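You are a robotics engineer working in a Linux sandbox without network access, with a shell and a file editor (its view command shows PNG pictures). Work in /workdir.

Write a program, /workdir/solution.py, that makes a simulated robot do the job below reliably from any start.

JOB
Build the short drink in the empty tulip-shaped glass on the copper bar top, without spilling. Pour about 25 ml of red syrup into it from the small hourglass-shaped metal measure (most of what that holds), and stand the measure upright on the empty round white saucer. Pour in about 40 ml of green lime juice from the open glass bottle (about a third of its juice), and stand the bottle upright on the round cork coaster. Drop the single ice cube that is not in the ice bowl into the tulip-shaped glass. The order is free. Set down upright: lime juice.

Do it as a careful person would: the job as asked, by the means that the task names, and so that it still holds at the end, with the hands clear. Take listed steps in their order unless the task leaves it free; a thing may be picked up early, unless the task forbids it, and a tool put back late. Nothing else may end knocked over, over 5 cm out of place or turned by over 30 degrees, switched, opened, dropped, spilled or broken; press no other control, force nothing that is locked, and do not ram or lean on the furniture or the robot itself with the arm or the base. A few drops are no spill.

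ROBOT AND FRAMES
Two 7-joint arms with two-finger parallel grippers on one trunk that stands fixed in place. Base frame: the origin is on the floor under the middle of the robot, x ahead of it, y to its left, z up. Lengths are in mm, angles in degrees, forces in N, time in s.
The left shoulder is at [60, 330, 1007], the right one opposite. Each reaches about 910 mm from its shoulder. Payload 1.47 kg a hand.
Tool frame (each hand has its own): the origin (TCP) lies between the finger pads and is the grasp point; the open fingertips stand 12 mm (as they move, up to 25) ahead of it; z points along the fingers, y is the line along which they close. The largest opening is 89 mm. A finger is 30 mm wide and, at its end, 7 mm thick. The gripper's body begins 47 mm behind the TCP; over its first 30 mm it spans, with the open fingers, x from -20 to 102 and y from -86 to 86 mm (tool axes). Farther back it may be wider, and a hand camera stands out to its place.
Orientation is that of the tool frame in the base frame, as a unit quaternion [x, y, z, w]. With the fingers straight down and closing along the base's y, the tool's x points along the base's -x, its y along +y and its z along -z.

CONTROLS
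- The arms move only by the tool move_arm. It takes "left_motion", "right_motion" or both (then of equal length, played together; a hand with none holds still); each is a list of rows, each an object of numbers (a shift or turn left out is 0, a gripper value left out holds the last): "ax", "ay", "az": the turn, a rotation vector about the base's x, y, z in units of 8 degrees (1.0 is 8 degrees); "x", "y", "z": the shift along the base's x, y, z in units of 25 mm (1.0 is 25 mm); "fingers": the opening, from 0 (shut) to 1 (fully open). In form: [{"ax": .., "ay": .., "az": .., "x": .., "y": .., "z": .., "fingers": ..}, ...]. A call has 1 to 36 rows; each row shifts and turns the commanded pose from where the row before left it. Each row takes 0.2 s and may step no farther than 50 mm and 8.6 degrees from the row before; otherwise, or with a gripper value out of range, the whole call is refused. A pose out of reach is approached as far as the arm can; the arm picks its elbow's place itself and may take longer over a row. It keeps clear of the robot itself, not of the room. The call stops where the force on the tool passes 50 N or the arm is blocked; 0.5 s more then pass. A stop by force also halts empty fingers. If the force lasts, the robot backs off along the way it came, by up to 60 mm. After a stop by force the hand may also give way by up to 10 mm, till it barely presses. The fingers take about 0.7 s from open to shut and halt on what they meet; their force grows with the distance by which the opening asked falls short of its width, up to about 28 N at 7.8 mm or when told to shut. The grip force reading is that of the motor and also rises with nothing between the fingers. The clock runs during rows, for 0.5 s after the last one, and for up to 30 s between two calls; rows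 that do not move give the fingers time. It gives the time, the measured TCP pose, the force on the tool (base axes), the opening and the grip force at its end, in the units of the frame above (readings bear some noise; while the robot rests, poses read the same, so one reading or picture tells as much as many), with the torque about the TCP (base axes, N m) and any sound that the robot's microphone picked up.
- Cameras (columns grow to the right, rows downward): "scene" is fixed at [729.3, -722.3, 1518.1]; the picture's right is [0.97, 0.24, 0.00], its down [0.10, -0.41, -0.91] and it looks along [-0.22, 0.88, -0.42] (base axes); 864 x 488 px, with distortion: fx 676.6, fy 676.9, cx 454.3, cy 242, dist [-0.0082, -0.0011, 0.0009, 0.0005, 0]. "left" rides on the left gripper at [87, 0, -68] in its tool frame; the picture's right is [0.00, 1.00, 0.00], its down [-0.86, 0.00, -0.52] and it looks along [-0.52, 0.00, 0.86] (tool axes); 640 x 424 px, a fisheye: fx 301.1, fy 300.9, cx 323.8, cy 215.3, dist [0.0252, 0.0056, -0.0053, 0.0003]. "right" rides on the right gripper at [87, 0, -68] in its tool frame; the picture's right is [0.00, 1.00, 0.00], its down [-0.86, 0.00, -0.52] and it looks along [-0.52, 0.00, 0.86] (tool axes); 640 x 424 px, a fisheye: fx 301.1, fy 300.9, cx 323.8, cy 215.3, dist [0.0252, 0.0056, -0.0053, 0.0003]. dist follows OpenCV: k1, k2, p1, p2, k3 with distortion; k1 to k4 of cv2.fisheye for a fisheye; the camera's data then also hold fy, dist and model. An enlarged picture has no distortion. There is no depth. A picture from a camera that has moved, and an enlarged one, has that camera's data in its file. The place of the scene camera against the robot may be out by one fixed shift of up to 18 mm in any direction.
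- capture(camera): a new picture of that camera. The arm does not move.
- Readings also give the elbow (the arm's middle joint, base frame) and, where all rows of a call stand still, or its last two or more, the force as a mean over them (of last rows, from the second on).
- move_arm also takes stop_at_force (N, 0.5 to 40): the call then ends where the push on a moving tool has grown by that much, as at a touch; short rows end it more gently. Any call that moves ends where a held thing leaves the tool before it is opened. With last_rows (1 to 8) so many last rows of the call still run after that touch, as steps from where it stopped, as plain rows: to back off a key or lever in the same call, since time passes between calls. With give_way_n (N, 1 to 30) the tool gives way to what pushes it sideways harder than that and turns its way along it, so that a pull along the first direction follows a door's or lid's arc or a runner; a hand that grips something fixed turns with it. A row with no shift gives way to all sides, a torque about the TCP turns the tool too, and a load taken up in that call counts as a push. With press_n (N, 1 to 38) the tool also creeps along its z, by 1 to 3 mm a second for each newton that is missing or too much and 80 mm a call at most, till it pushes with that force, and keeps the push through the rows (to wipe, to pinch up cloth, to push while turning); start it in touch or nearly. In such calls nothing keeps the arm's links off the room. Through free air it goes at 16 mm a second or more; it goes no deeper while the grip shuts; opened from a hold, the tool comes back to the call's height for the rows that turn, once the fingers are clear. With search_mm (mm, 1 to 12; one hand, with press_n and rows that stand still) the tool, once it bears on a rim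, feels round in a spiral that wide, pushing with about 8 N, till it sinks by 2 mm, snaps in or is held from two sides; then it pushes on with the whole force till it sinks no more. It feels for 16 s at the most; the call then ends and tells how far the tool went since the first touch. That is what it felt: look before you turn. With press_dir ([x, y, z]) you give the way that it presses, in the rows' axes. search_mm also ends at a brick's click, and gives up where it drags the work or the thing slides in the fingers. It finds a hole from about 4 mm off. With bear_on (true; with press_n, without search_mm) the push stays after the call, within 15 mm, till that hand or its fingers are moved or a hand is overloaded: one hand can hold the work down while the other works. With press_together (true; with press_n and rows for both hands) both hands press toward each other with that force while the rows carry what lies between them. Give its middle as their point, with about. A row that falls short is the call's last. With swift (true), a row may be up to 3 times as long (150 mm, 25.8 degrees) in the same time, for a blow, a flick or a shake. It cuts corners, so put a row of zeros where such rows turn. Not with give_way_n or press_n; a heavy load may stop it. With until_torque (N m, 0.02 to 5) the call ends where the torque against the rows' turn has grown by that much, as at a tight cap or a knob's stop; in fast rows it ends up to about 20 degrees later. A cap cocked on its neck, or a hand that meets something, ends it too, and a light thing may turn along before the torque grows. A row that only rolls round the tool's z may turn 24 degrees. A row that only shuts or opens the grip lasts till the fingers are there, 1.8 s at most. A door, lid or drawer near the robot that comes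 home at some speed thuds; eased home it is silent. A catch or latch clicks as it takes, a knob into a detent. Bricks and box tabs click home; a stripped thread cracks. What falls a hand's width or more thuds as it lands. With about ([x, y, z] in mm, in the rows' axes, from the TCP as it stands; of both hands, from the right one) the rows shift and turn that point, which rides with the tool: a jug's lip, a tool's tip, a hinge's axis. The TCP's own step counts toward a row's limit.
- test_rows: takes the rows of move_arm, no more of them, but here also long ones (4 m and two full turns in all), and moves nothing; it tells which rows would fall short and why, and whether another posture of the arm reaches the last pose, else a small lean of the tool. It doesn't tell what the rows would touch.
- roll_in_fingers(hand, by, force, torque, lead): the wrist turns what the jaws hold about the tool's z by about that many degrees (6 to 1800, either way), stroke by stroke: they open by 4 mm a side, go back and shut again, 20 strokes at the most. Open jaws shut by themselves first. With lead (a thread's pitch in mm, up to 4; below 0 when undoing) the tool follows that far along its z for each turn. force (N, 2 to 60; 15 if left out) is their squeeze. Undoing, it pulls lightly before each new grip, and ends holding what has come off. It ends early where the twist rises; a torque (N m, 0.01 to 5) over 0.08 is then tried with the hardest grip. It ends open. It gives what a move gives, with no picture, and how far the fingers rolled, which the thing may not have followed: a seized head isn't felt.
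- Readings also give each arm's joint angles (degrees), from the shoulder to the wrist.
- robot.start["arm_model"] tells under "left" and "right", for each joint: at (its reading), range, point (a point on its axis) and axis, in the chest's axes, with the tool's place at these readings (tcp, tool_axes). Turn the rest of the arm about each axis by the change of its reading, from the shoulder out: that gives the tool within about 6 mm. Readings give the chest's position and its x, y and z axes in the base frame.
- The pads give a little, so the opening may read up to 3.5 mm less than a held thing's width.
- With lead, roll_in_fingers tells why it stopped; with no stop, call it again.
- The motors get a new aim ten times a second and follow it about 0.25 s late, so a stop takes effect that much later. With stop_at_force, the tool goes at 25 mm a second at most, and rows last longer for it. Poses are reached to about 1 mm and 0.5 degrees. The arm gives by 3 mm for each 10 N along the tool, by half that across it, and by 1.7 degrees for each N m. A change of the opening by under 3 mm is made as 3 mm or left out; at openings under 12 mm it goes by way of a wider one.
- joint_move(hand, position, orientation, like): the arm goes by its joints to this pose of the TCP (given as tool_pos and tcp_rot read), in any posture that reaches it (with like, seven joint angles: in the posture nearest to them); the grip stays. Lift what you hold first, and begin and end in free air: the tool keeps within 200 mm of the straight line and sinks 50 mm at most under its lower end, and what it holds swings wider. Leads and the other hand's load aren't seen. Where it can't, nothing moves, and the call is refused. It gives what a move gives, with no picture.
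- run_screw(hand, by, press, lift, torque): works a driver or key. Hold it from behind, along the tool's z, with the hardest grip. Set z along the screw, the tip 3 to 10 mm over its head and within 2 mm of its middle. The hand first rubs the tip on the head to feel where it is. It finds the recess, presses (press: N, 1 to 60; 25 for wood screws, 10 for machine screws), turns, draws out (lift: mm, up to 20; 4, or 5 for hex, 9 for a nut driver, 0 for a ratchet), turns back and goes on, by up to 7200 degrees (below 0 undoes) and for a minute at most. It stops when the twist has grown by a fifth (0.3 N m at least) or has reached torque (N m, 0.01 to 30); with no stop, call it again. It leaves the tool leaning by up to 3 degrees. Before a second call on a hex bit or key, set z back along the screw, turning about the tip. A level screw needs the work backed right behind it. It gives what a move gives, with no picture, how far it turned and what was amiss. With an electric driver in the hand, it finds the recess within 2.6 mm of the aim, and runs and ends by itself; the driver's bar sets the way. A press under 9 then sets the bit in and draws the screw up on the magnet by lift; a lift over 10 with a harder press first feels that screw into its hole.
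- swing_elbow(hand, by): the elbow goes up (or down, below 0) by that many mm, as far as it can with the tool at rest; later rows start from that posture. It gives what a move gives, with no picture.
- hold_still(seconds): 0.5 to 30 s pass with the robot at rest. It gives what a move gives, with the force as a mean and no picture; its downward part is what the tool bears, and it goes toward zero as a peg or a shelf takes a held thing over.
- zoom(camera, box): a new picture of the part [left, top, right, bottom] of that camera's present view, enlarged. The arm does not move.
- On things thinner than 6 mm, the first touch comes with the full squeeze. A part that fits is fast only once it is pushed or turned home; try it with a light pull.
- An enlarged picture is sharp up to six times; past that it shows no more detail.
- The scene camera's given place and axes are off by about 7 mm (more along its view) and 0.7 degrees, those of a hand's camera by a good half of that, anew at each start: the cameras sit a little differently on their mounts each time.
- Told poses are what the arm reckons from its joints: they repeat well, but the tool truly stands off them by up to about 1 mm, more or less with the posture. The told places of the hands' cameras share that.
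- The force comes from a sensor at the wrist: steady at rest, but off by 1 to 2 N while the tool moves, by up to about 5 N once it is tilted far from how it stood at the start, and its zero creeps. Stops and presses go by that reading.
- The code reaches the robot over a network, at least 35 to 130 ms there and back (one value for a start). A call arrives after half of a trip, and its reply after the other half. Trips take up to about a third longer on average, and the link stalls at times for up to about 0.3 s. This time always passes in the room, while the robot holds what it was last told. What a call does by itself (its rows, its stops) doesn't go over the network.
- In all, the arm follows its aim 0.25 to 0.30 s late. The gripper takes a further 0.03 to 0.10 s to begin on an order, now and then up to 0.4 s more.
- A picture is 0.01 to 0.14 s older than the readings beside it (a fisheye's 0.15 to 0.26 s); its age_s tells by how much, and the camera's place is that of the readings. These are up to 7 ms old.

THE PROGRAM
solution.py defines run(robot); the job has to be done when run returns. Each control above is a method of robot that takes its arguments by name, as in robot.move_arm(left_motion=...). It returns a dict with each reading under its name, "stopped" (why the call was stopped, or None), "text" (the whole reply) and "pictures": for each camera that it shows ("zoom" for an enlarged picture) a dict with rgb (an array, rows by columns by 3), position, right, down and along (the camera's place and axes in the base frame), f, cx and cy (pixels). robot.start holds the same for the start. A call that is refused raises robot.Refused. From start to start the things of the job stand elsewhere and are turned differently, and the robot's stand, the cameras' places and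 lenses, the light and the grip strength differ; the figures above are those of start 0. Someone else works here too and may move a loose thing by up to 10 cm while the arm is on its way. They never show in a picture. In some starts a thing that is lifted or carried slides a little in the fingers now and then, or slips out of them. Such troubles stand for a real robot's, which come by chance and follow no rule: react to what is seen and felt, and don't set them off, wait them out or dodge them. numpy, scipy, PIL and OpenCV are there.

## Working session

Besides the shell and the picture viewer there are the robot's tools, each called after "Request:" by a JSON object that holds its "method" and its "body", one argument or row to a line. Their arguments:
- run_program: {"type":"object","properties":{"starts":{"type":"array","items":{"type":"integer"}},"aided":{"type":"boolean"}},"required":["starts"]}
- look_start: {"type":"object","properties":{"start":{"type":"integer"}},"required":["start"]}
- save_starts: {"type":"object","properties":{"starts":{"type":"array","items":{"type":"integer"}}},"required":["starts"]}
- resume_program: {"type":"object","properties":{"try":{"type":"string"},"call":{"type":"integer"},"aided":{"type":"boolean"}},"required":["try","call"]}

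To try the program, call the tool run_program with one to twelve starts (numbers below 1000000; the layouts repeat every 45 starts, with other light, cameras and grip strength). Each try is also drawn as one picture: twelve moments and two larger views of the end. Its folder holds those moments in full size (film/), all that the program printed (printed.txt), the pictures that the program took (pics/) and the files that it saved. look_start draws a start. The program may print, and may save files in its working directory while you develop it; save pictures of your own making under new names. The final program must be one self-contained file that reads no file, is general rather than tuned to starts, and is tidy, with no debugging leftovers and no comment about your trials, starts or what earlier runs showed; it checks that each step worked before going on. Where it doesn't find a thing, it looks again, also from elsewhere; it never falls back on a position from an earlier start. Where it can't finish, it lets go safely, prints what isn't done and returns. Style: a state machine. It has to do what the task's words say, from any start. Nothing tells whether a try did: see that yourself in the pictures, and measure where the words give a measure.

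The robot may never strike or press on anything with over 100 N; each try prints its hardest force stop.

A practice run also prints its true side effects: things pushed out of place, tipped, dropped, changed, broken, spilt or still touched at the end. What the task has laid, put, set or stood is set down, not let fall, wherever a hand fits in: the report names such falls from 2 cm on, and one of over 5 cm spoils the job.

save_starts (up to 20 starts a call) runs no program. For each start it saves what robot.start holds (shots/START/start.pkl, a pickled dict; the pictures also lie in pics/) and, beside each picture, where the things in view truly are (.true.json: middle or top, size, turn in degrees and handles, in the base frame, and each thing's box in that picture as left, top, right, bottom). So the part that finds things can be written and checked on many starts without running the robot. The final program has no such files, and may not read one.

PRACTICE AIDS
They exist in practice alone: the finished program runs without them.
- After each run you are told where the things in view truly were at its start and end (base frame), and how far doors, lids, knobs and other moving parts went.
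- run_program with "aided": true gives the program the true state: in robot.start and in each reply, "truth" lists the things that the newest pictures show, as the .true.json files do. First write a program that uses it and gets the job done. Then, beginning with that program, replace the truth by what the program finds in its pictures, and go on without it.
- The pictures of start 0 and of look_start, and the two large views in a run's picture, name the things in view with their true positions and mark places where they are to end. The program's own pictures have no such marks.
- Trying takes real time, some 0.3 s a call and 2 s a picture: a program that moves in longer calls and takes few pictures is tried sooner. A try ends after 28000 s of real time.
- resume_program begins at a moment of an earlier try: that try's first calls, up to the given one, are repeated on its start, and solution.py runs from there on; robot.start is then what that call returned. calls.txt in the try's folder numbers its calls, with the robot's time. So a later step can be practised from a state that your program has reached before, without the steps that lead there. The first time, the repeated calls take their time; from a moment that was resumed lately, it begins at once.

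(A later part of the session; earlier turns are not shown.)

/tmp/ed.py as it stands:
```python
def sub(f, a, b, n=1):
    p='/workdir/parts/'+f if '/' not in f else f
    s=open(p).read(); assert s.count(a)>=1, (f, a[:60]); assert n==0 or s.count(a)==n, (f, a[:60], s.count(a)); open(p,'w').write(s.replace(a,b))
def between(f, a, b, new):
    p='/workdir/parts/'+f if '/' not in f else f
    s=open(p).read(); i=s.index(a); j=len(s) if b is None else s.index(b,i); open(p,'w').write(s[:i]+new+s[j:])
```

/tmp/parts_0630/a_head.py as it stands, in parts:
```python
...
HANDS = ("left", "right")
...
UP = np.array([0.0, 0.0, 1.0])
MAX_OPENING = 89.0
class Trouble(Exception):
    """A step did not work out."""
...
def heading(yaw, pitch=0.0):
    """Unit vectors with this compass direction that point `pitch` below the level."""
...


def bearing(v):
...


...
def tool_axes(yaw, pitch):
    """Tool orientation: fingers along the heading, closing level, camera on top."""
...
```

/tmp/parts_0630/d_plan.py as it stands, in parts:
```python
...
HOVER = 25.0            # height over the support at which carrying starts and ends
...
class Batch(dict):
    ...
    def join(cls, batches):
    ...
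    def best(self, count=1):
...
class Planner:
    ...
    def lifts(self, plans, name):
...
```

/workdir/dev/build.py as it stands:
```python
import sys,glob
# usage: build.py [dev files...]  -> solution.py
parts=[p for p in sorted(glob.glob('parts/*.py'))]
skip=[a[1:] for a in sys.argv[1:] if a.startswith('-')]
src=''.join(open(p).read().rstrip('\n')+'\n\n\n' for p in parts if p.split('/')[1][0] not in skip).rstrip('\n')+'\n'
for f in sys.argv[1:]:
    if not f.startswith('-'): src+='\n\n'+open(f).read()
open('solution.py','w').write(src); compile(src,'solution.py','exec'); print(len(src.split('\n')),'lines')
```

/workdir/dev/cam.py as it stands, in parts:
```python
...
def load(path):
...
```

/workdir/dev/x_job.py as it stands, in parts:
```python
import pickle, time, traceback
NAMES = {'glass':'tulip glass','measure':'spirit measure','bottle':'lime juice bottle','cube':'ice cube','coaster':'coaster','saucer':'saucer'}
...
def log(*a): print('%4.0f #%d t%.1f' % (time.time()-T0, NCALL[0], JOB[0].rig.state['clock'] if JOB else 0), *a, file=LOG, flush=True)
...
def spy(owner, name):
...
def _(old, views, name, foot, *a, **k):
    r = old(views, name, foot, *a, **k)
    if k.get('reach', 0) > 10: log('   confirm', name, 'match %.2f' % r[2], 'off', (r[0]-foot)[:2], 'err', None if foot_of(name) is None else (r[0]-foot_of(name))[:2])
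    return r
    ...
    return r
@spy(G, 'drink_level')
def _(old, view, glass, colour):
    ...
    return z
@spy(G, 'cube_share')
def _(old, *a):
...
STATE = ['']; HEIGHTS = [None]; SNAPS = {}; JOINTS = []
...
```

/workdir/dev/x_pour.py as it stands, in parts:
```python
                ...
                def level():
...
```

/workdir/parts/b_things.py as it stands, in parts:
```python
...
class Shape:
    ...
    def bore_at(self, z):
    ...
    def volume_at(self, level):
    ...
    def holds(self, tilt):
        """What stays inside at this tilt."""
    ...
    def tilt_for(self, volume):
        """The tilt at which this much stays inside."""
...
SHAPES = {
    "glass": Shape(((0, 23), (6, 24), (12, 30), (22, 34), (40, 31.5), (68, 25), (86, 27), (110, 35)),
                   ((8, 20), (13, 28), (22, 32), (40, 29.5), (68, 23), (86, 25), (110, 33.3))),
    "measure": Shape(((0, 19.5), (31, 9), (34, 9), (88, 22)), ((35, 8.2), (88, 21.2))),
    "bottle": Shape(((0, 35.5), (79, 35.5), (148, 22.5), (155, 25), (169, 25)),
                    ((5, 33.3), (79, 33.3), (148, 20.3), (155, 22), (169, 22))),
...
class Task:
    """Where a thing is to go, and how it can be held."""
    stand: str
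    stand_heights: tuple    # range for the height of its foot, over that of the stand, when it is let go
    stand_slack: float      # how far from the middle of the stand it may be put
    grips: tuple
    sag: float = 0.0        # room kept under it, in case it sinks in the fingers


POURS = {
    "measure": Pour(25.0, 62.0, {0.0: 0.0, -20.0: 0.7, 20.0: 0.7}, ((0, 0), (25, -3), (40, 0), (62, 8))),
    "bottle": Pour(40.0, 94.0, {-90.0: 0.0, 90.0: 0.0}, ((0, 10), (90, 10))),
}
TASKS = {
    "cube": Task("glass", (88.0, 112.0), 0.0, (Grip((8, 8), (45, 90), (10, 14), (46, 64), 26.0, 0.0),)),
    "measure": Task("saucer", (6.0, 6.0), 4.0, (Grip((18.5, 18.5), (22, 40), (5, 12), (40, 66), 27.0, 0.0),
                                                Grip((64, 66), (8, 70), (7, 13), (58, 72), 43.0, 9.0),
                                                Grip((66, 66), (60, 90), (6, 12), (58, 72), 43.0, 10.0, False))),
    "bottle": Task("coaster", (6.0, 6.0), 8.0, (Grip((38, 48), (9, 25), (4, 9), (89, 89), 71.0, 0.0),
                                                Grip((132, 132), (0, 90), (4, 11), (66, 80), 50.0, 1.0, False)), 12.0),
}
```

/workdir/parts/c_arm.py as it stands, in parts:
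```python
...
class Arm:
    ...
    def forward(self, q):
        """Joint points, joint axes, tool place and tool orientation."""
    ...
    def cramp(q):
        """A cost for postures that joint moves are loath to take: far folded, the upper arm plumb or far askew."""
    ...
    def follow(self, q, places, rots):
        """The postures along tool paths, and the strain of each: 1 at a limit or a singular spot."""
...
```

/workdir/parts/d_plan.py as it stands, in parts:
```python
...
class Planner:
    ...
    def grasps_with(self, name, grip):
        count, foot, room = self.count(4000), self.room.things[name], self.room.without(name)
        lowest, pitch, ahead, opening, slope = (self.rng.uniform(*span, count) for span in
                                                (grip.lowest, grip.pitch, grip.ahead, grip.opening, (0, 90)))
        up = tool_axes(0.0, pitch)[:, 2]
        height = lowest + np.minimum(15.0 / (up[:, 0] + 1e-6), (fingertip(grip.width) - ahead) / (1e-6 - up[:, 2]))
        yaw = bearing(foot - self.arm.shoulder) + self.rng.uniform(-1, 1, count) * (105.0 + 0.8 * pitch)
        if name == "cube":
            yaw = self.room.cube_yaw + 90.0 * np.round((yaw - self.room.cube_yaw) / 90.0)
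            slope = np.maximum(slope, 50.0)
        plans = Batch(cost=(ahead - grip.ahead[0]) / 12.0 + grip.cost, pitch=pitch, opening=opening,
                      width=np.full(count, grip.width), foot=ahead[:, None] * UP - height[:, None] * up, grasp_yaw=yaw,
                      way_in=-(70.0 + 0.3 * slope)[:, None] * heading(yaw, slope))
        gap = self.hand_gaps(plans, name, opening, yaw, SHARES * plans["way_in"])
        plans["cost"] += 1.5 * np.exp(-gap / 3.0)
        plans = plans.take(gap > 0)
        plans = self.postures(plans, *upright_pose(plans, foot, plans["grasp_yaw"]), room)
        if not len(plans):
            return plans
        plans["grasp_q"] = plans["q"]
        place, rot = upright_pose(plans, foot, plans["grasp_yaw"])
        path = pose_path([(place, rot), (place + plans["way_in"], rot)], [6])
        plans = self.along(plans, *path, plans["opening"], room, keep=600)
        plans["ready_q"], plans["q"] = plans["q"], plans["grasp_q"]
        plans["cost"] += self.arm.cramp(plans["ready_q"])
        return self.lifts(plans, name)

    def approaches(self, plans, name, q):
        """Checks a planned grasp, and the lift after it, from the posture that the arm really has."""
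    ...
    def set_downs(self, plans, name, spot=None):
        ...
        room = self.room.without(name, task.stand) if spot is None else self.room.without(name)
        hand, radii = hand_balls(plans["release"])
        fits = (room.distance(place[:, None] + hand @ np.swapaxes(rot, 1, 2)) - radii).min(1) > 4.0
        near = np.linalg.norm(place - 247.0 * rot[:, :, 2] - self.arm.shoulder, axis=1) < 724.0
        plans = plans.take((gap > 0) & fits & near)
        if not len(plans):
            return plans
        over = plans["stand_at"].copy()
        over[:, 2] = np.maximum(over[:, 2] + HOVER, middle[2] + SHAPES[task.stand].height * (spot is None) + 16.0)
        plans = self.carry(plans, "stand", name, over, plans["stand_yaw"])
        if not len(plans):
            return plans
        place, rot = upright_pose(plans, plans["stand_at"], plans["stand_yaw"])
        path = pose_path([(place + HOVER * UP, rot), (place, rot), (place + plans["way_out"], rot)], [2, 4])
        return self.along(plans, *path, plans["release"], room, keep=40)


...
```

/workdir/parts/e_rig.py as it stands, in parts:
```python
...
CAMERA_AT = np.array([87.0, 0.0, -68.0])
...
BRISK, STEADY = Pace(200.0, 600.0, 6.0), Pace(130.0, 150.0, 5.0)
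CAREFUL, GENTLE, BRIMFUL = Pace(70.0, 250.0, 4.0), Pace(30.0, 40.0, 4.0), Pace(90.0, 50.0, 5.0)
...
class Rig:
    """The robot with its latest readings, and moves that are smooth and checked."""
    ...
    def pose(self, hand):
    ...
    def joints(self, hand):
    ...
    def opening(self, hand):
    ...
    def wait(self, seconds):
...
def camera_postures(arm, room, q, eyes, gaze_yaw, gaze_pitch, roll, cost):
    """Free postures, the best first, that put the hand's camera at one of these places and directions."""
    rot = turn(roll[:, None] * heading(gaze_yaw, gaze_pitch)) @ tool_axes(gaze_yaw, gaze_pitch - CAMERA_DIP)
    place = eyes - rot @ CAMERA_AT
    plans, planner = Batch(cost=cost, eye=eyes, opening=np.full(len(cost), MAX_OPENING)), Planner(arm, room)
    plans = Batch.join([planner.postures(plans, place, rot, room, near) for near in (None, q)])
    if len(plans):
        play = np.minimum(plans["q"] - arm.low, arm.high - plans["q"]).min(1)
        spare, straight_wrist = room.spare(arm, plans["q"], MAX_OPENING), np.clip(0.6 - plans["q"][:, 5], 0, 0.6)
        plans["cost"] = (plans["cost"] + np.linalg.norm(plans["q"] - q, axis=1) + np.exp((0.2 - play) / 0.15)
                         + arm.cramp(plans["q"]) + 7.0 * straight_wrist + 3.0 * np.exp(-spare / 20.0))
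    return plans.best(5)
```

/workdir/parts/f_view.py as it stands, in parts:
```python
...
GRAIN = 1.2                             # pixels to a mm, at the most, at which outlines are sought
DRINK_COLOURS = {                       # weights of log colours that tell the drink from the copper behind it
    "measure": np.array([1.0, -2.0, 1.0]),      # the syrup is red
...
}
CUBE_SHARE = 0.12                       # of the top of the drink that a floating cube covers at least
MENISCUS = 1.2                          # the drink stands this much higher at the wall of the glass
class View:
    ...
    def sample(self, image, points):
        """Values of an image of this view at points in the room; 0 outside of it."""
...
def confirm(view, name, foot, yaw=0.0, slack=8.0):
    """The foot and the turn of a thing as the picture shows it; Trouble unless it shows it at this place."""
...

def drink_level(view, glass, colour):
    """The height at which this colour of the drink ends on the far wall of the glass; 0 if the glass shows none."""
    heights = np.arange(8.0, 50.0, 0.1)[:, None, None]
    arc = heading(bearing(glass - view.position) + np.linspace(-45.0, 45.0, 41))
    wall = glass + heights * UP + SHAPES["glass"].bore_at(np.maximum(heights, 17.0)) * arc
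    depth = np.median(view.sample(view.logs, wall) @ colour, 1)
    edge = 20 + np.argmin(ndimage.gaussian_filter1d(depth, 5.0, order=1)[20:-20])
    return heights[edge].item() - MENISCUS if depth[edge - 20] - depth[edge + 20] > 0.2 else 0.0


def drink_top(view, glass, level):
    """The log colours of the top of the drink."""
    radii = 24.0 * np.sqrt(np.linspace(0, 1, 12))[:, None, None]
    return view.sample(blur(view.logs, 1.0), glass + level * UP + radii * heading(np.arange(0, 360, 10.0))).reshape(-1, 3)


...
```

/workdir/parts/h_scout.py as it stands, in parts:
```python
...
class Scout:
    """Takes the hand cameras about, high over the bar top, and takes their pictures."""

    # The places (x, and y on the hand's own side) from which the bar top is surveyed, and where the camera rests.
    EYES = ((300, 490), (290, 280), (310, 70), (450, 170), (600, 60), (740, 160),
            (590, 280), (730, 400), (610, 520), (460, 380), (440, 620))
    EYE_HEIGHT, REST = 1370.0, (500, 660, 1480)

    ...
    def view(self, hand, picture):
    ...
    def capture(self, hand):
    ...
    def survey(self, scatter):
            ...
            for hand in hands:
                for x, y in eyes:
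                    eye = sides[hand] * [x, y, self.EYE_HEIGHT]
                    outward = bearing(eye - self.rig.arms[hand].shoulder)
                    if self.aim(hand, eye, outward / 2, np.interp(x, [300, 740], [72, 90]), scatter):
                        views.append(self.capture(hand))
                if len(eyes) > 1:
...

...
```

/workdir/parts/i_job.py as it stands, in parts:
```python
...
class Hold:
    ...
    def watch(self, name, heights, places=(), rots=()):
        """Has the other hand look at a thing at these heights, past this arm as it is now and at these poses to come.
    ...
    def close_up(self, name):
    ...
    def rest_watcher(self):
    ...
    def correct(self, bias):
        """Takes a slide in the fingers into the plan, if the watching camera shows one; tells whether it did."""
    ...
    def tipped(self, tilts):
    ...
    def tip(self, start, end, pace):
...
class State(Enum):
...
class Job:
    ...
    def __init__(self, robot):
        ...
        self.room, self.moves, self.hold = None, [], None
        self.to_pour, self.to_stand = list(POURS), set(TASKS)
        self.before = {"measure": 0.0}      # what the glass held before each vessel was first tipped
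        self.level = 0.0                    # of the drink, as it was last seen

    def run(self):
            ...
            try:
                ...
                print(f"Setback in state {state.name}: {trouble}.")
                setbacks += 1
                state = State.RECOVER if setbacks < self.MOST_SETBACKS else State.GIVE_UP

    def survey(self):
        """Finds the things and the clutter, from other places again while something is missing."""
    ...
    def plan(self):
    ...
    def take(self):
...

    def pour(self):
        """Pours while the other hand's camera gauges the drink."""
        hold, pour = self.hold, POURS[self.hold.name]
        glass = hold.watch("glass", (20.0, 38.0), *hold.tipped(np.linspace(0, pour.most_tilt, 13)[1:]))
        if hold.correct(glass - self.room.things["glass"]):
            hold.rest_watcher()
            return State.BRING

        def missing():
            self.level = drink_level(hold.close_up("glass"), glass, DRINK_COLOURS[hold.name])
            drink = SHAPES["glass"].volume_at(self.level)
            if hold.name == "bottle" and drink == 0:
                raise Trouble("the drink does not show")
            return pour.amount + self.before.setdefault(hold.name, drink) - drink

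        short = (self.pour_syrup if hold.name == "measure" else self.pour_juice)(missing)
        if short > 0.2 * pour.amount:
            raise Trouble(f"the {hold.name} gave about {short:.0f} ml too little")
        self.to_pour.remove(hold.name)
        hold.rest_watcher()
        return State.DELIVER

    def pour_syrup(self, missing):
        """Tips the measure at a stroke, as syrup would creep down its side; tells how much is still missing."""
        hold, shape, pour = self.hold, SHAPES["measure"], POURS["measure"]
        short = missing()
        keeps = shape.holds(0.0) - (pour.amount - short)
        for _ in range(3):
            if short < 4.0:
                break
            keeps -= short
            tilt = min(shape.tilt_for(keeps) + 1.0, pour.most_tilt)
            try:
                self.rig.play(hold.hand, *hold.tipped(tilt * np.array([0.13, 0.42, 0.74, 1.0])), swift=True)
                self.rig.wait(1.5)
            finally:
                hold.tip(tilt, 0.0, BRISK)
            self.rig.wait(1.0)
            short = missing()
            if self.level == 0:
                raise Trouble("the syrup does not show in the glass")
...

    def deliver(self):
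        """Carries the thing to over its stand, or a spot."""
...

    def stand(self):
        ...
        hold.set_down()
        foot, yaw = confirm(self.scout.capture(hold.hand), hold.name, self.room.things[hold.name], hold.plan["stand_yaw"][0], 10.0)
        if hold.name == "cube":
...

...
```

```bash
cd /workdir; export OMP_NUM_THREADS=1 OPENBLAS_NUM_THREADS=1
python3 - <<'E'
exec(open('/tmp/ed.py').read())
# gauge
between('f_view.py','DRINK_COLOURS = {','CUBE_SHARE','')
between('f_view.py','def drink_level(','def drink_top(','''class Gauge:
    """Reads the level of the drink off the far wall of the glass, in pictures that are all taken from one place."""

    HEIGHTS = np.arange(8.0, 56.0, 0.1)
    DEPTH = np.array([1.0, -3.0, 1.0])      # weights of log colours: the drink is redder and darker than the copper

    def __init__(self, view, glass, level):
        """Starts from a picture with the drink at about this level."""
        self.glass, self.wall, self.level = glass, self.wall_colours(view, glass), level
        if level > 0:
            slope = ndimage.gaussian_filter1d(np.median(self.wall @ self.DEPTH, 1), 5.0, order=1)
            self.level = self.HEIGHTS[np.argmin(slope * (np.abs(self.HEIGHTS - MENISCUS - level) < 3.0))] - MENISCUS
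        self.start = self.level

    @classmethod
    def wall_colours(cls, view, glass):
        heights, arc = cls.HEIGHTS[:, None, None], heading(bearing(glass - view.position) + np.linspace(-45.0, 45.0, 41))
        return view.sample(view.logs, glass + heights * UP + SHAPES["glass"].bore_at(np.maximum(heights, 17.0)) * arc)

    def added(self, view):
        """How much has been poured in since the first picture, from the top of the band that has deepened in colour."""
        confirm(view, "glass", self.glass)
        change = ndimage.gaussian_filter1d(np.median((self.wall_colours(view, self.glass) - self.wall) @ self.DEPTH, 1), 3.0)
        change -= np.median(change[-100:])      # the camera sets its exposure anew
        wet = np.flatnonzero(change[:-100] > 0.22)
        if len(wet):
            near = change[max(wet[-1] - 25, 0):wet[-1] + 10]
            top = max(wet[-1] - 25, 0) + np.flatnonzero(near > near.max() / 2)[-1]
            self.level = max(self.HEIGHTS[top] - MENISCUS, self.level)
        return SHAPES["glass"].volume_at(self.level) - SHAPES["glass"].volume_at(self.start)


''')
between('i_job.py','    def pour(self):','    def deliver(self):','''    def pour(self):
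        """Pours while the other hand's camera gauges the drink."""
        hold, pour = self.hold, POURS[self.hold.name]
        glass = hold.watch("glass", (20.0, 38.0), *hold.tipped(np.linspace(0, pour.most_tilt, 13)[1:]))
        if hold.correct(glass - self.room.things["glass"]):
            hold.rest_watcher()
            return State.BRING
        (self.pour_syrup if hold.name == "measure" else self.pour_juice)(glass)
        if self.to_pour[hold.name] > 0.2 * pour.amount:
            raise Trouble(f"the {hold.name} gave about {self.to_pour[hold.name]:.0f} ml too little")
        del self.to_pour[hold.name]
        hold.rest_watcher()
        return State.DELIVER

    def gauged(self, gauge):
        """Takes what has been poured since the last look off what is due; tells how much that was."""
        added = gauge.rise(self.hold.close_up("glass"))
        self.to_pour[self.hold.name] -= added
        self.level = gauge.level
        return added

    def pour_syrup(self, glass):
        """Tips the measure at a stroke, as syrup would creep down its side."""
        hold, shape, pour = self.hold, SHAPES["measure"], POURS["measure"]
        gauge = Gauge(hold.close_up("glass"), glass, self.level)
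        keeps = shape.holds(0.0) - (pour.amount - self.to_pour["measure"])
        for _ in range(3):
            if self.to_pour["measure"] < 4.0:
                break
            keeps -= self.to_pour["measure"]
            tilt = min(shape.tilt_for(keeps) + 1.0, pour.most_tilt)
            try:
                self.rig.play(hold.hand, *hold.tipped(tilt * np.array([0.13, 0.42, 0.74, 1.0])), swift=True)
                self.rig.wait(1.5)
            finally:
                hold.tip(tilt, 0.0, BRISK)
            self.rig.wait(1.0)
            self.gauged(gauge)
            if self.level == 0:
                raise Trouble("the syrup does not show in the glass")

    def pour_juice(self, glass):
        """Tips the bottle in short pours, each a little farther, and gauges the drink at rest between them."""
        hold, most, pause, tilt = self.hold, POURS["bottle"].most_tilt, 79.0, 83.0
        try:
            hold.tip(0.0, pause, STEADY)
            gauge = Gauge(hold.close_up("glass"), glass, self.level)
            while self.to_pour["bottle"] > 3.5 and tilt < most:
                tilt = min(tilt + np.clip(self.to_pour["bottle"] / 15.0, 0.5, 1.4), most)
                try:
                    hold.tip(pause, tilt, GENTLE)
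                    self.rig.wait(2.5)
                finally:
                    hold.tip(tilt, pause, CAREFUL)
                self.gauged(gauge)
        finally:
            hold.tip(pause, 0.0, BRISK)

''')
sub('f_view.py','''    def added(self, view):
        """How much has been poured in since the first picture, from the top of the band that has deepened in colour."""
        confirm(view, "glass", self.glass)
''','''    def rise(self, view):
        """How much has been poured in since the last picture, from the top of the band that has deepened in colour."""
        confirm(view, "glass", self.glass)
        before = SHAPES["glass"].volume_at(self.level)
''')
sub('f_view.py','''        return SHAPES["glass"].volume_at(self.level) - SHAPES["glass"].volume_at(self.start)''','''        return SHAPES["glass"].volume_at(self.level) - before''')
sub('f_view.py','''        self.start = self.level
''','')
sub('i_job.py','''        self.to_pour, self.to_stand = list(POURS), set(TASKS)
        self.before = {"measure": 0.0}      # what the glass held before each vessel was first tipped
        self.level = 0.0                    # of the drink, as it was last seen
''','''        self.to_pour = {name: pour.amount for name, pour in POURS.items()}
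        self.to_stand = set(TASKS)
        self.level = 0.0        # of the drink, as it was last seen
''')
sub('i_job.py','''        """Takes what has been poured since the last look off what is due; tells how much that was."""
        added = gauge.rise(self.hold.close_up("glass"))
        self.to_pour[self.hold.name] -= added
        self.level = gauge.level
        return added
''','''        """Takes what has been poured since the last look off what is due."""
        self.to_pour[self.hold.name] -= gauge.rise(self.hold.close_up("glass"))
        self.level = gauge.level
''')
# give up sooner
sub('i_job.py','''                setbacks += 1
''','''                setbacks += 4 if state in (State.SURVEY, State.PLAN) else 1
''')
sub('i_job.py','''hold.plan["stand_yaw"][0], 10.0)''','''hold.plan["stand_yaw"][0], 14.0)''')
# sag
sub('b_things.py','''    sag: float = 0.0        # room kept under it, in case it sinks in the fingers''','''    sag: float              # room kept under it, in case it sinks in the fingers''')
sub('b_things.py','''(46, 64), 26.0, 0.0),)),''','''(46, 64), 26.0, 0.0),), 0.0),''')
sub('b_things.py','''43.0, 10.0, False))),''','''43.0, 10.0, False)), 0.0),''')
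sub('b_things.py','''50.0, 1.0, False)), 12.0),''','''50.0, 1.0, False)), 30.0),''')
sub('d_plan.py','''        over[:, 2] = np.maximum(over[:, 2] + HOVER, middle[2] + SHAPES[task.stand].height * (spot is None) + 16.0)
''','''        top = middle[2] + SHAPES[task.stand].height * (spot is None)
        over[:, 2] = np.maximum(over[:, 2] + HOVER, top + max(task.sag + 6.0, 16.0))
''')
# postures
sub('e_rig.py','''    if len(plans):
        play = np.minimum(plans["q"] - arm.low, arm.high - plans["q"]).min(1)
        spare, straight_wrist = room.spare(arm, plans["q"], MAX_OPENING), np.clip(0.6 - plans["q"][:, 5], 0, 0.6)
        plans["cost"] = (plans["cost"] + np.linalg.norm(plans["q"] - q, axis=1) + np.exp((0.2 - play) / 0.15)
                         + arm.cramp(plans["q"]) + 7.0 * straight_wrist + 3.0 * np.exp(-spare / 20.0))
    return plans.best(5)''','''    if len(plans):
        plans = plans.take((arm.cramp(plans["q"]) < 0.5) & (plans["q"][:, 5] > np.radians(20.0)))
    if len(plans):
        play = np.minimum(plans["q"] - arm.low, arm.high - plans["q"]).min(1)
        spare = room.spare(arm, plans["q"], MAX_OPENING)
        plans["cost"] += np.linalg.norm(plans["q"] - q, axis=1) + np.exp((0.2 - play) / 0.15) + 3.0 * np.exp(-spare / 20.0)
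    return plans.best(5)''')
sub('d_plan.py','''        return self.lifts(plans, name)

    def approaches''','''        return self.lifts(plans.take(self.arm.cramp(plans["ready_q"]) < 2.0), name)

    def approaches''')
E
cat > /tmp/fs.py <<'E'
exec(open('/workdir/dev/env.py').read())
class Fake:
    class Refused(Exception): pass
    def __init__(s,n): s.start=pickle.load(open(f'/workdir/shots/{n}/start.pkl','rb')); s.n=0
    def joint_move(s,hand,position,orientation,like): s.n+=1; return {hand+'_joint angles':like,hand+'_tool_pos':position,hand+'_tcp_rot':orientation,'stopped':None}
G=globals(); G['mount_errors']=lambda v:{h:np.zeros(6) for h in HANDS}
class V:
    camera='left'
    def mount(s,e): return s
Scout.capture=lambda s,h: V()
old=Scout.aim
def aim(s,hand,eye,*a):
    n=s.rig.robot.n; ok=old(s,hand,eye,*a); p,R=s.rig.pose(hand)
    print('%s%d:%s'%(hand[0],s.rig.robot.n-n,'%.0f'%np.linalg.norm(p+R@CAMERA_AT-eye) if ok else 'FAIL'),end=' '); return ok
Scout.aim=aim
for n in map(int,sys.argv[1:]):
    rig=Rig(Fake(n)); rig.rng.random(n); sc=Scout(rig)
    for k in (1.,1.,2.):
        t=time.time(); sc.survey(k); print('| moves',rig.robot.n,'%.0fs'%(time.time()-t),np.degrees(sc.rests['left']).round())
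E
python3 /tmp/fs.py 0 20 21
```

```text
l0:FAIL r6:15 l0:FAIL l4:30 l1:6 l2:0 l2:33 l1:7 l1:12 l1:5 l2:42 l2:2 l1:4 r0:FAIL r7:15 r1:3 r1:16 r1:9 r1:1 r1:8 r1:2 r2:24 r1:16 r1:6 | moves 40 11s [  67.   26. -129.   90.   48.   56.  -31.]
l0:FAIL r6:83 l0:FAIL l5:13 l1:20 l2:8 l3:5 l1:4 l1:9 l1:2 l1:42 l1:11 l1:3 r0:FAIL r8:29 r1:7 r3:7 r2:7 r1:5 r1:4 r1:2 r2:33 r1:20 r1:5 | moves 84 11s [  1. -15. -31.  92. -11.  46.   4.]
l0:FAIL r6:28 l0:FAIL l3:16 l1:17 l1:60 l1:67 l1:93 l2:64 l2:29 l2:41 l1:45 l1:3 r0:FAIL r7:28 r1:37 r1:94 r1:29 r1:12 r1:15 r1:27 r2:27 r1:44 r1:6 | moves 122 11s [ 39. -28. -52.  90. -42.  54.  22.]
l0:FAIL r7:57 l0:FAIL l4:19 l1:6 l1:28 l1:14 l1:6 l1:13 l1:5 l2:49 l1:23 l1:6 r0:FAIL r9:27 r1:5 r2:14 r2:8 r1:3 r1:4 r1:6 r2:30 r1:10 r1:6 | moves 42 10s [ 35. -26. -50.  90. -40.  53.  23.]
l5:27 r7:55 l0:FAIL l6:14 l1:6 l2:10 l2:10 l1:5 l1:3 l1:9 l3:17 l1:12 l1:3 r0:FAIL r6:28 r1:16 r3:13 r3:16 r1:8 r1:10 r1:9 r3:28 r1:11 r1:1 | moves 94 12s [ 33. -24. -49.  90. -37.  53.  22.]
r0:FAIL l5:16 l0:FAIL l6:67 l1:88 l2:52 l1:38 l1:53 l1:55 l1:11 l1:87 l1:29 l1:7 r0:FAIL r3:34 r1:9 r1:49 r2:16 r2:41 r3:19 r2:44 r3:31 r1:58 r1:4 | moves 134 10s [ 27. -23. -47.  91. -28.  50.  13.]
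l4:62 r0:FAIL l0:FAIL l0:FAIL l4:22 l2:24 l2:7 l1:3 l1:4 l1:3 l1:16 l1:2 l1:1 r0:FAIL r3:39 r1:1 r2:17 r1:5 r1:1 r1:4 r1:4 r2:20 r1:9 r1:3 | moves 32 9s [-24. -13. -12.  93.   4.  43.  -8.]
l0:FAIL r4:22 l0:FAIL l3:17 l1:4 l1:20 l2:5 l1:9 l1:12 l1:3 l2:32 l1:9 l1:3 r0:FAIL r5:34 r1:4 r3:13 r2:12 r1:4 r1:11 r1:4 r2:25 r1:14 r1:4 | moves 68 11s [ 29. -23. -48.  91. -34.  50.  19.]
l0:FAIL r0:FAIL l0:FAIL l4:45 l1:55 l3:11 l3:41 l1:37 l2:33 l1:78 l2:36 l1:33 l1:9 r0:FAIL r2:42 r1:67 r2:47 r1:39 r1:11 r1:6 r1:9 r2:7 r1:15 r1:3 | moves 100 10s [  89.   17. -142.   90.   38.   54.  -33.]
```

```bash
cd /workdir; export OMP_NUM_THREADS=1 OPENBLAS_NUM_THREADS=1
cat > /tmp/fs2.py <<'E'
exec(open('/tmp/fs.py').read().split('for n in map')[0])
rig=Rig(Fake(0)); sc=Scout(rig); arm=rig.arms['left']
q=np.radians([35,-26,-50,90,-40,53,23])
for z,pitch,dy in ((1370,72,0.5),(1370,90,0.5),(1420,80,0.5),(1420,90,0.5),(1420,90,1)):
  print('z',z,'pitch',pitch,dy)
  for x in (290,330,370,410):
    row=[]
    for y in (-30,70,170,280,390,490,560,640):
        eye=np.array([x,y,z],float); off=rig.rng.normal(0,1,(300,6))*rig.rng.uniform(0,1,(300,1))
        p=camera_postures(arm,sc.sky,q,eye+off[:,:3]*[25,25,15],bearing(eye-arm.shoulder)*dy+off[:,3]*20,pitch+off[:,4]*6,off[:,5]*8,0.3*(off**2).sum(1))
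        row.append('%d %4.1f %4.0f %4.0f'%(len(p),p['cost'][0],*np.degrees(p['q'][0,:2])) if len(p) else ' '*15+'-')
    print(x,' | '.join(row))
E
python3 /tmp/fs2.py
```

```text
z 1370 pitch 72 0.5
290 5  2.0   71  -35 | 2  5.3   27  -33 | 1  4.3   55  -40 |                - |                - | 1  7.1  -90  -29 | 3  5.7 -130  -52 | 5  4.8  -82  -29
330 5  1.8   65  -31 | 5  2.4   54  -38 | 1  5.4   93  -36 |                - |                - | 1  6.5  -89  -34 | 1  7.2 -131  -52 | 5  3.4  -69  -39
370 5  1.7   66  -29 | 5  2.0   58  -39 | 5  3.9   22  -38 |                - |                - | 1  5.8  -91  -37 | 5  4.1  -62  -40 | 5  3.4  -68  -35
410 5  1.8   42  -25 | 5  1.7   61  -37 | 5  2.4   36  -39 | 5  4.3   52  -36 | 1  5.0   15  -39 | 3  3.8  -56  -40 | 5  3.5  -64  -40 | 5  3.1   20  -37
z 1370 pitch 90 0.5
290 5  1.9   68  -28 | 5  2.1   64  -40 | 4  4.6   59  -39 |                - |                - | 1  5.7  -57  -26 | 5  4.6 -101  -37 | 5  3.8  -38  -30
330 5  1.9   67  -26 | 5  1.9   64  -39 | 5  3.5   25  -39 |                - | 1  7.3  -80  -33 | 5  4.4  -69  -40 | 5  3.9  -69  -38 | 5  3.2  -36  -32
370 5  2.0   37  -23 | 5  1.8   63  -35 | 5  2.3   54  -38 | 5  3.3   22  -39 | 3  4.3   21  -37 | 5  3.9  -67  -40 | 5  3.0   17  -38 | 5  2.3   23  -35
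410 5  1.9   38  -18 | 5  1.7   50  -30 | 5  1.7   40  -40 | 5  2.3   29  -39 | 5  2.9   27  -40 | 5  2.3   24  -39 | 5  2.2   25  -40 | 5  1.5   30  -40
z 1420 pitch 80 0.5
290 5  1.9   67  -30 | 5  2.0   61  -40 | 4  5.5   18  -40 |                - |                - | 2  6.1  -97  -39 | 5  4.8 -101  -40 | 5  4.4 -122  -41
330 5  2.0   36  -29 | 5  1.8   62  -39 | 5  3.7   23  -38 |                - | 2  6.3  -61  -31 | 5  4.2  -68  -40 | 5  5.1   12  -39 | 5  3.4  -22  -24
370 5  1.9   38  -23 | 5  1.7   63  -36 | 5  2.3   35  -38 | 2  3.8   25  -40 | 5  3.4   19  -39 | 4  5.1   13  -40 | 5  3.4  -73  -40 | 5  2.8   21  -40
410 5  1.8   55  -18 | 5  1.6   48  -30 | 5  1.7   42  -40 | 5  2.3   27  -38 | 5  2.4   34  -39 | 5  2.2   22  -38 | 5  2.2   22  -38 | 5  1.5   25  -37
z 1420 pitch 90 0.5
290 5  2.2   35  -29 | 5  2.0   64  -38 | 5  3.3   59  -39 | 3  3.5   35  -40 | 1  4.9   13  -35 | 5  5.1 -100  -38 | 5  3.4  -76  -40 | 5  3.2   23  -38
330 5  2.1   34  -24 | 5  1.9   63  -35 | 5  2.5   29  -39 | 5  3.5   21  -38 | 5  3.6   24  -40 | 5  4.2  -89  -38 | 5  3.0   18  -37 | 5  2.5   21  -37
370 5  2.0   38  -20 | 5  1.9   36  -31 | 5  1.8   55  -39 | 5  2.4   30  -40 | 5  2.8   31  -39 | 5  2.5   25  -39 | 5  2.2   26  -38 | 5  1.6   25  -40
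410 5  1.9   39  -14 | 5  1.7   52  -26 | 5  1.7   38  -34 | 5  1.7   36  -39 | 5  1.9   31  -39 | 5  1.8   29  -40 | 5  1.5   21  -38 | 5  1.4   33  -38
z 1420 pitch 90 1
290 5  2.0   47  -29 | 5  2.1   48  -40 | 5  3.8   41  -38 | 2  5.7   10  -36 | 3  5.2   10  -38 | 5  3.6   11  -35 | 5  3.0    6  -36 | 5  2.2   11  -37
330 5  1.9   65  -27 | 5  1.8   72  -39 | 5  2.5   37  -40 | 2  3.9   24  -40 | 5  3.7   14  -34 | 5  2.8   14  -37 | 5  2.3   13  -36 | 5  1.6   16  -37
370 5  1.8   63  -21 | 5  1.8   58  -33 | 5  1.9   41  -40 | 5  2.6   34  -38 | 5  2.4   23  -39 | 5  2.1   19  -38 | 5  1.8   22  -39 | 5  1.4   22  -38
410 5  1.8   62  -17 | 5  1.7   57  -28 | 5  1.7   44  -37 | 5  1.7   38  -40 | 5  1.7   30  -39 | 5  1.6   26  -40 | 5  1.4   27  -39 | 5  1.3   26  -33
```

```bash
cd /workdir; export OMP_NUM_THREADS=1 OPENBLAS_NUM_THREADS=1
python3 - <<'E'
exec(open('/tmp/ed.py').read())
between('h_scout.py','    # The places (x, and y','    def __init__','''    # Where the camera surveys the bar top from, and where it rests: x, y on the hand's own side, z, and its pitch.
    EYES = ((340, 530, 1420, 88), (345, 290, 1420, 88), (310, 70, 1370, 72), (450, 170, 1370, 78),
            (600, 60, 1370, 84), (740, 160, 1370, 90), (590, 280, 1370, 84), (730, 400, 1370, 90),
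            (610, 520, 1370, 84), (460, 380, 1370, 80), (440, 620, 1370, 80))
    REST = (500, 660, 1480)

''')
sub('h_scout.py','''                for x, y in eyes:
                    eye = sides[hand] * [x, y, self.EYE_HEIGHT]
                    outward = bearing(eye - self.rig.arms[hand].shoulder)
                    if self.aim(hand, eye, outward / 2, np.interp(x, [300, 740], [72, 90]), scatter):
''','''                for *eye, pitch in eyes:
                    eye = sides[hand] * eye
                    if self.aim(hand, eye, 0.6 * bearing(eye - self.rig.arms[hand].shoulder), pitch, scatter):
''')
E
python3 /tmp/fs.py 0 20 21 5
```

```text
l6:10 r4:9 l1:12 l6:11 l1:14 l1:13 l2:9 l1:13 l1:12 l1:1 l1:28 l1:7 l1:3 r2:15 r4:16 r1:4 r1:28 r1:6 r1:2 r1:7 r1:5 r2:24 r1:14 r1:3 | moves 43 13s [ 26. -21. -46.  91. -33.  50.  20.]
l2:33 r3:11 l1:12 l3:17 l1:7 l1:16 l1:20 l1:6 l1:10 l1:3 l2:29 l1:7 l1:2 r2:20 r5:39 r1:16 r2:12 r2:16 r1:1 r1:3 r1:2 r2:21 r1:9 r1:5 | moves 81 12s [ 29. -22. -48.  90. -36.  51.  23.]
l2:44 r3:3 l1:56 l2:17 l2:4 l2:55 l1:42 l1:31 l1:16 l1:6 l2:52 l1:36 l1:4 r1:43 r0:FAIL r2:53 r1:15 r1:14 r1:47 r1:16 r1:25 r1:38 r1:43 r1:3 | moves 112 12s [ 13. -18. -39.  92. -21.  47.  11.]
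l5:8 r4:17 l1:20 l4:20 l1:4 l1:17 l2:9 l1:3 l1:3 l1:3 l1:31 l1:11 l1:7 r2:21 r7:12 r1:5 r3:5 r3:19 r2:14 r1:3 r1:1 r1:21 r1:4 r1:3 | moves 47 12s [ 25. -22. -45.  92. -33.  49.  21.]
r2:12 l2:32 l1:25 l2:13 l1:7 l2:14 l1:18 l1:10 l1:2 l1:6 l2:12 l2:10 l1:4 r1:30 r3:44 r1:4 r1:31 r1:10 r1:8 r1:7 r1:2 r1:23 r1:4 r1:4 | moves 79 12s [ 27. -23. -47.  91. -32.  49.  17.]
r2:23 l4:16 l0:FAIL l2:91 l1:37 l2:9 l2:14 l2:14 l2:34 l1:24 l2:14 l1:58 l1:8 r3:5 r2:39 r1:49 r1:48 r1:90 r1:42 r1:50 r1:74 r3:103 r1:54 r1:6 | moves 117 11s [-102.  -21.   45.   90.   43.   56.  -34.]
l4:12 r4:17 l1:44 l7:41 l1:9 l2:10 l3:12 l1:8 l1:9 l1:7 l1:18 l2:1 l1:10 r1:23 r5:20 r1:3 r2:3 r2:14 r2:11 r1:6 r1:9 r2:16 r1:7 r1:2 | moves 48 11s [  61.   31. -129.   90.   57.   62.  -38.]
r2:41 l2:21 l0:FAIL l7:39 l1:3 l2:17 l2:10 l1:4 l1:19 l1:3 l2:20 l1:5 l1:3 r1:40 r1:34 r1:7 r1:19 r1:6 r1:1 r1:9 r1:5 r2:13 r1:10 r1:3 | moves 83 11s [ 29. -22. -48.  90. -35.  51.  21.]
l2:49 r4:45 l1:56 l2:20 l1:4 l2:44 l1:42 l1:34 l1:16 l1:6 l2:52 l1:36 l1:4 r1:43 r0:FAIL r2:53 r1:15 r1:14 r1:47 r1:16 r1:25 r1:38 r1:43 r1:3 | moves 114 13s [ 12. -18. -38.  92. -20.  47.  10.]
r5:7 l3:13 l1:22 l6:12 l1:21 l2:3 l3:17 l1:2 l1:4 l1:2 l2:28 l1:12 l1:3 r2:16 r5:33 r1:7 r2:10 r2:9 r1:6 r1:6 r1:4 r2:19 r1:8 r1:5 | moves 47 12s [  2. -16. -32.  92. -14.  45.   6.]
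l3:5 r2:10 l1:48 l5:22 l1:7 l1:16 l2:13 l1:6 l1:9 l1:9 l2:25 l1:5 l1:6 r1:25 r4:38 r1:7 r1:37 r1:14 r1:3 r1:9 r1:6 r2:10 r1:13 r1:3 | moves 84 12s [ 36. -27. -50.  91. -40.  52.  22.]
r4:44 l2:48 l1:29 l0:FAIL l1:21 l2:44 l1:20 l1:25 l1:23 l1:30 l3:39 l1:26 l1:9 r1:32 r0:FAIL r2:87 r1:43 r3:33 r2:36 r2:69 r1:51 r2:12 r1:31 r1:2 | moves 119 12s [ 35. -25. -48.  91. -49.  56.  37.]
```

```bash
cd /workdir; export OMP_NUM_THREADS=1 OPENBLAS_NUM_THREADS=1
python3 - <<'E'
exec(open('/tmp/ed.py').read())
between('dev/x_job.py',"@spy(G, 'drink_level')","@spy(G, 'cube_share')",'''@spy(Gauge, 'rise')
def _(old, self, view):
    z0 = self.level; r = old(self, view); h = JOB[0].hold; R = JOB[0].rig.pose(h.hand)[1]
    log('   level %.1f -> %.1f, rise %.1f ml, due %.1f' % (z0, self.level, r, JOB[0].to_pour[h.name]-r))
    return r
@spy(Rig, 'play')
def _(old, self, hand, places, rots, **k):
    arm = self.arms[hand]; q0 = self.joints(hand); r = old(self, hand, places, rots, **k)
    if not r:
        q = arm.follow(q0[None], np.array(places)[None], np.array(rots)[None])[0][0, -1]; d = np.linalg.norm(arm.forward(q)[0]-arm.forward(self.joints(hand))[0], axis=1).max()
        if d > 20: log('   drift %.0f from' % d, np.degrees(q0).round(), 'thought', np.degrees(q).round(), 'got', np.degrees(self.joints(hand)).round())
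    return r
def in_hand(tag):
    h = JOB[0].hold; t = TRUTH.get(NAMES[h.name]); p, R = JOB[0].rig.pose(h.hand); up = tool_axes(0.0, h.plan['pitch'][0])[2]
    if t: log('   in hand', tag, 'tilt', t['tilt'], 'middle off', (t['centre']-p)@R-h.plan['foot'][0]-up*SHAPES[h.name].height/2, 'w %.1f F %.0f' % (JOB[0].rig.opening(h.hand), JOB[0].rig.state[h.hand+'_gripper_force']))
''')
sub('dev/x_job.py',"if k.get('reach', 0) > 10:","if k.get('reach', 0) > 10 and not (STATE[0] == 'pour' and sys._getframe(3).f_code.co_name == 'rise' and r[2] > 0.22):")
sub('dev/x_job.py',"import pickle, time, traceback","import pickle, sys, time, traceback")
E
cat > dev/x_exp.py <<'E'
@spy(Rig, 'fingers')
def _(old, self, hand, *o):
    old(self, hand, *o)
    if o[-1] == 0: JOB[0].scout.capture(hand); in_hand('shut')
for _n in ('bring', 'pour', 'deliver', 'stand', 'drop'):
    @spy(Job, _n)
    def _(old, self, n=_n):
        self.scout.capture(self.hold.hand); in_hand(n); return old(self)
@spy(G, 'fit_held')
def _(old, view, name, place, rot, foot):
    old(view, name, place, rot, foot); return foot, 0.0, 0.0
E
python3 dev/build.py dev/x_job.py dev/x_exp.py && python3 -c "import solution" && rm -f log.txt
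```

```text
2026 lines
```

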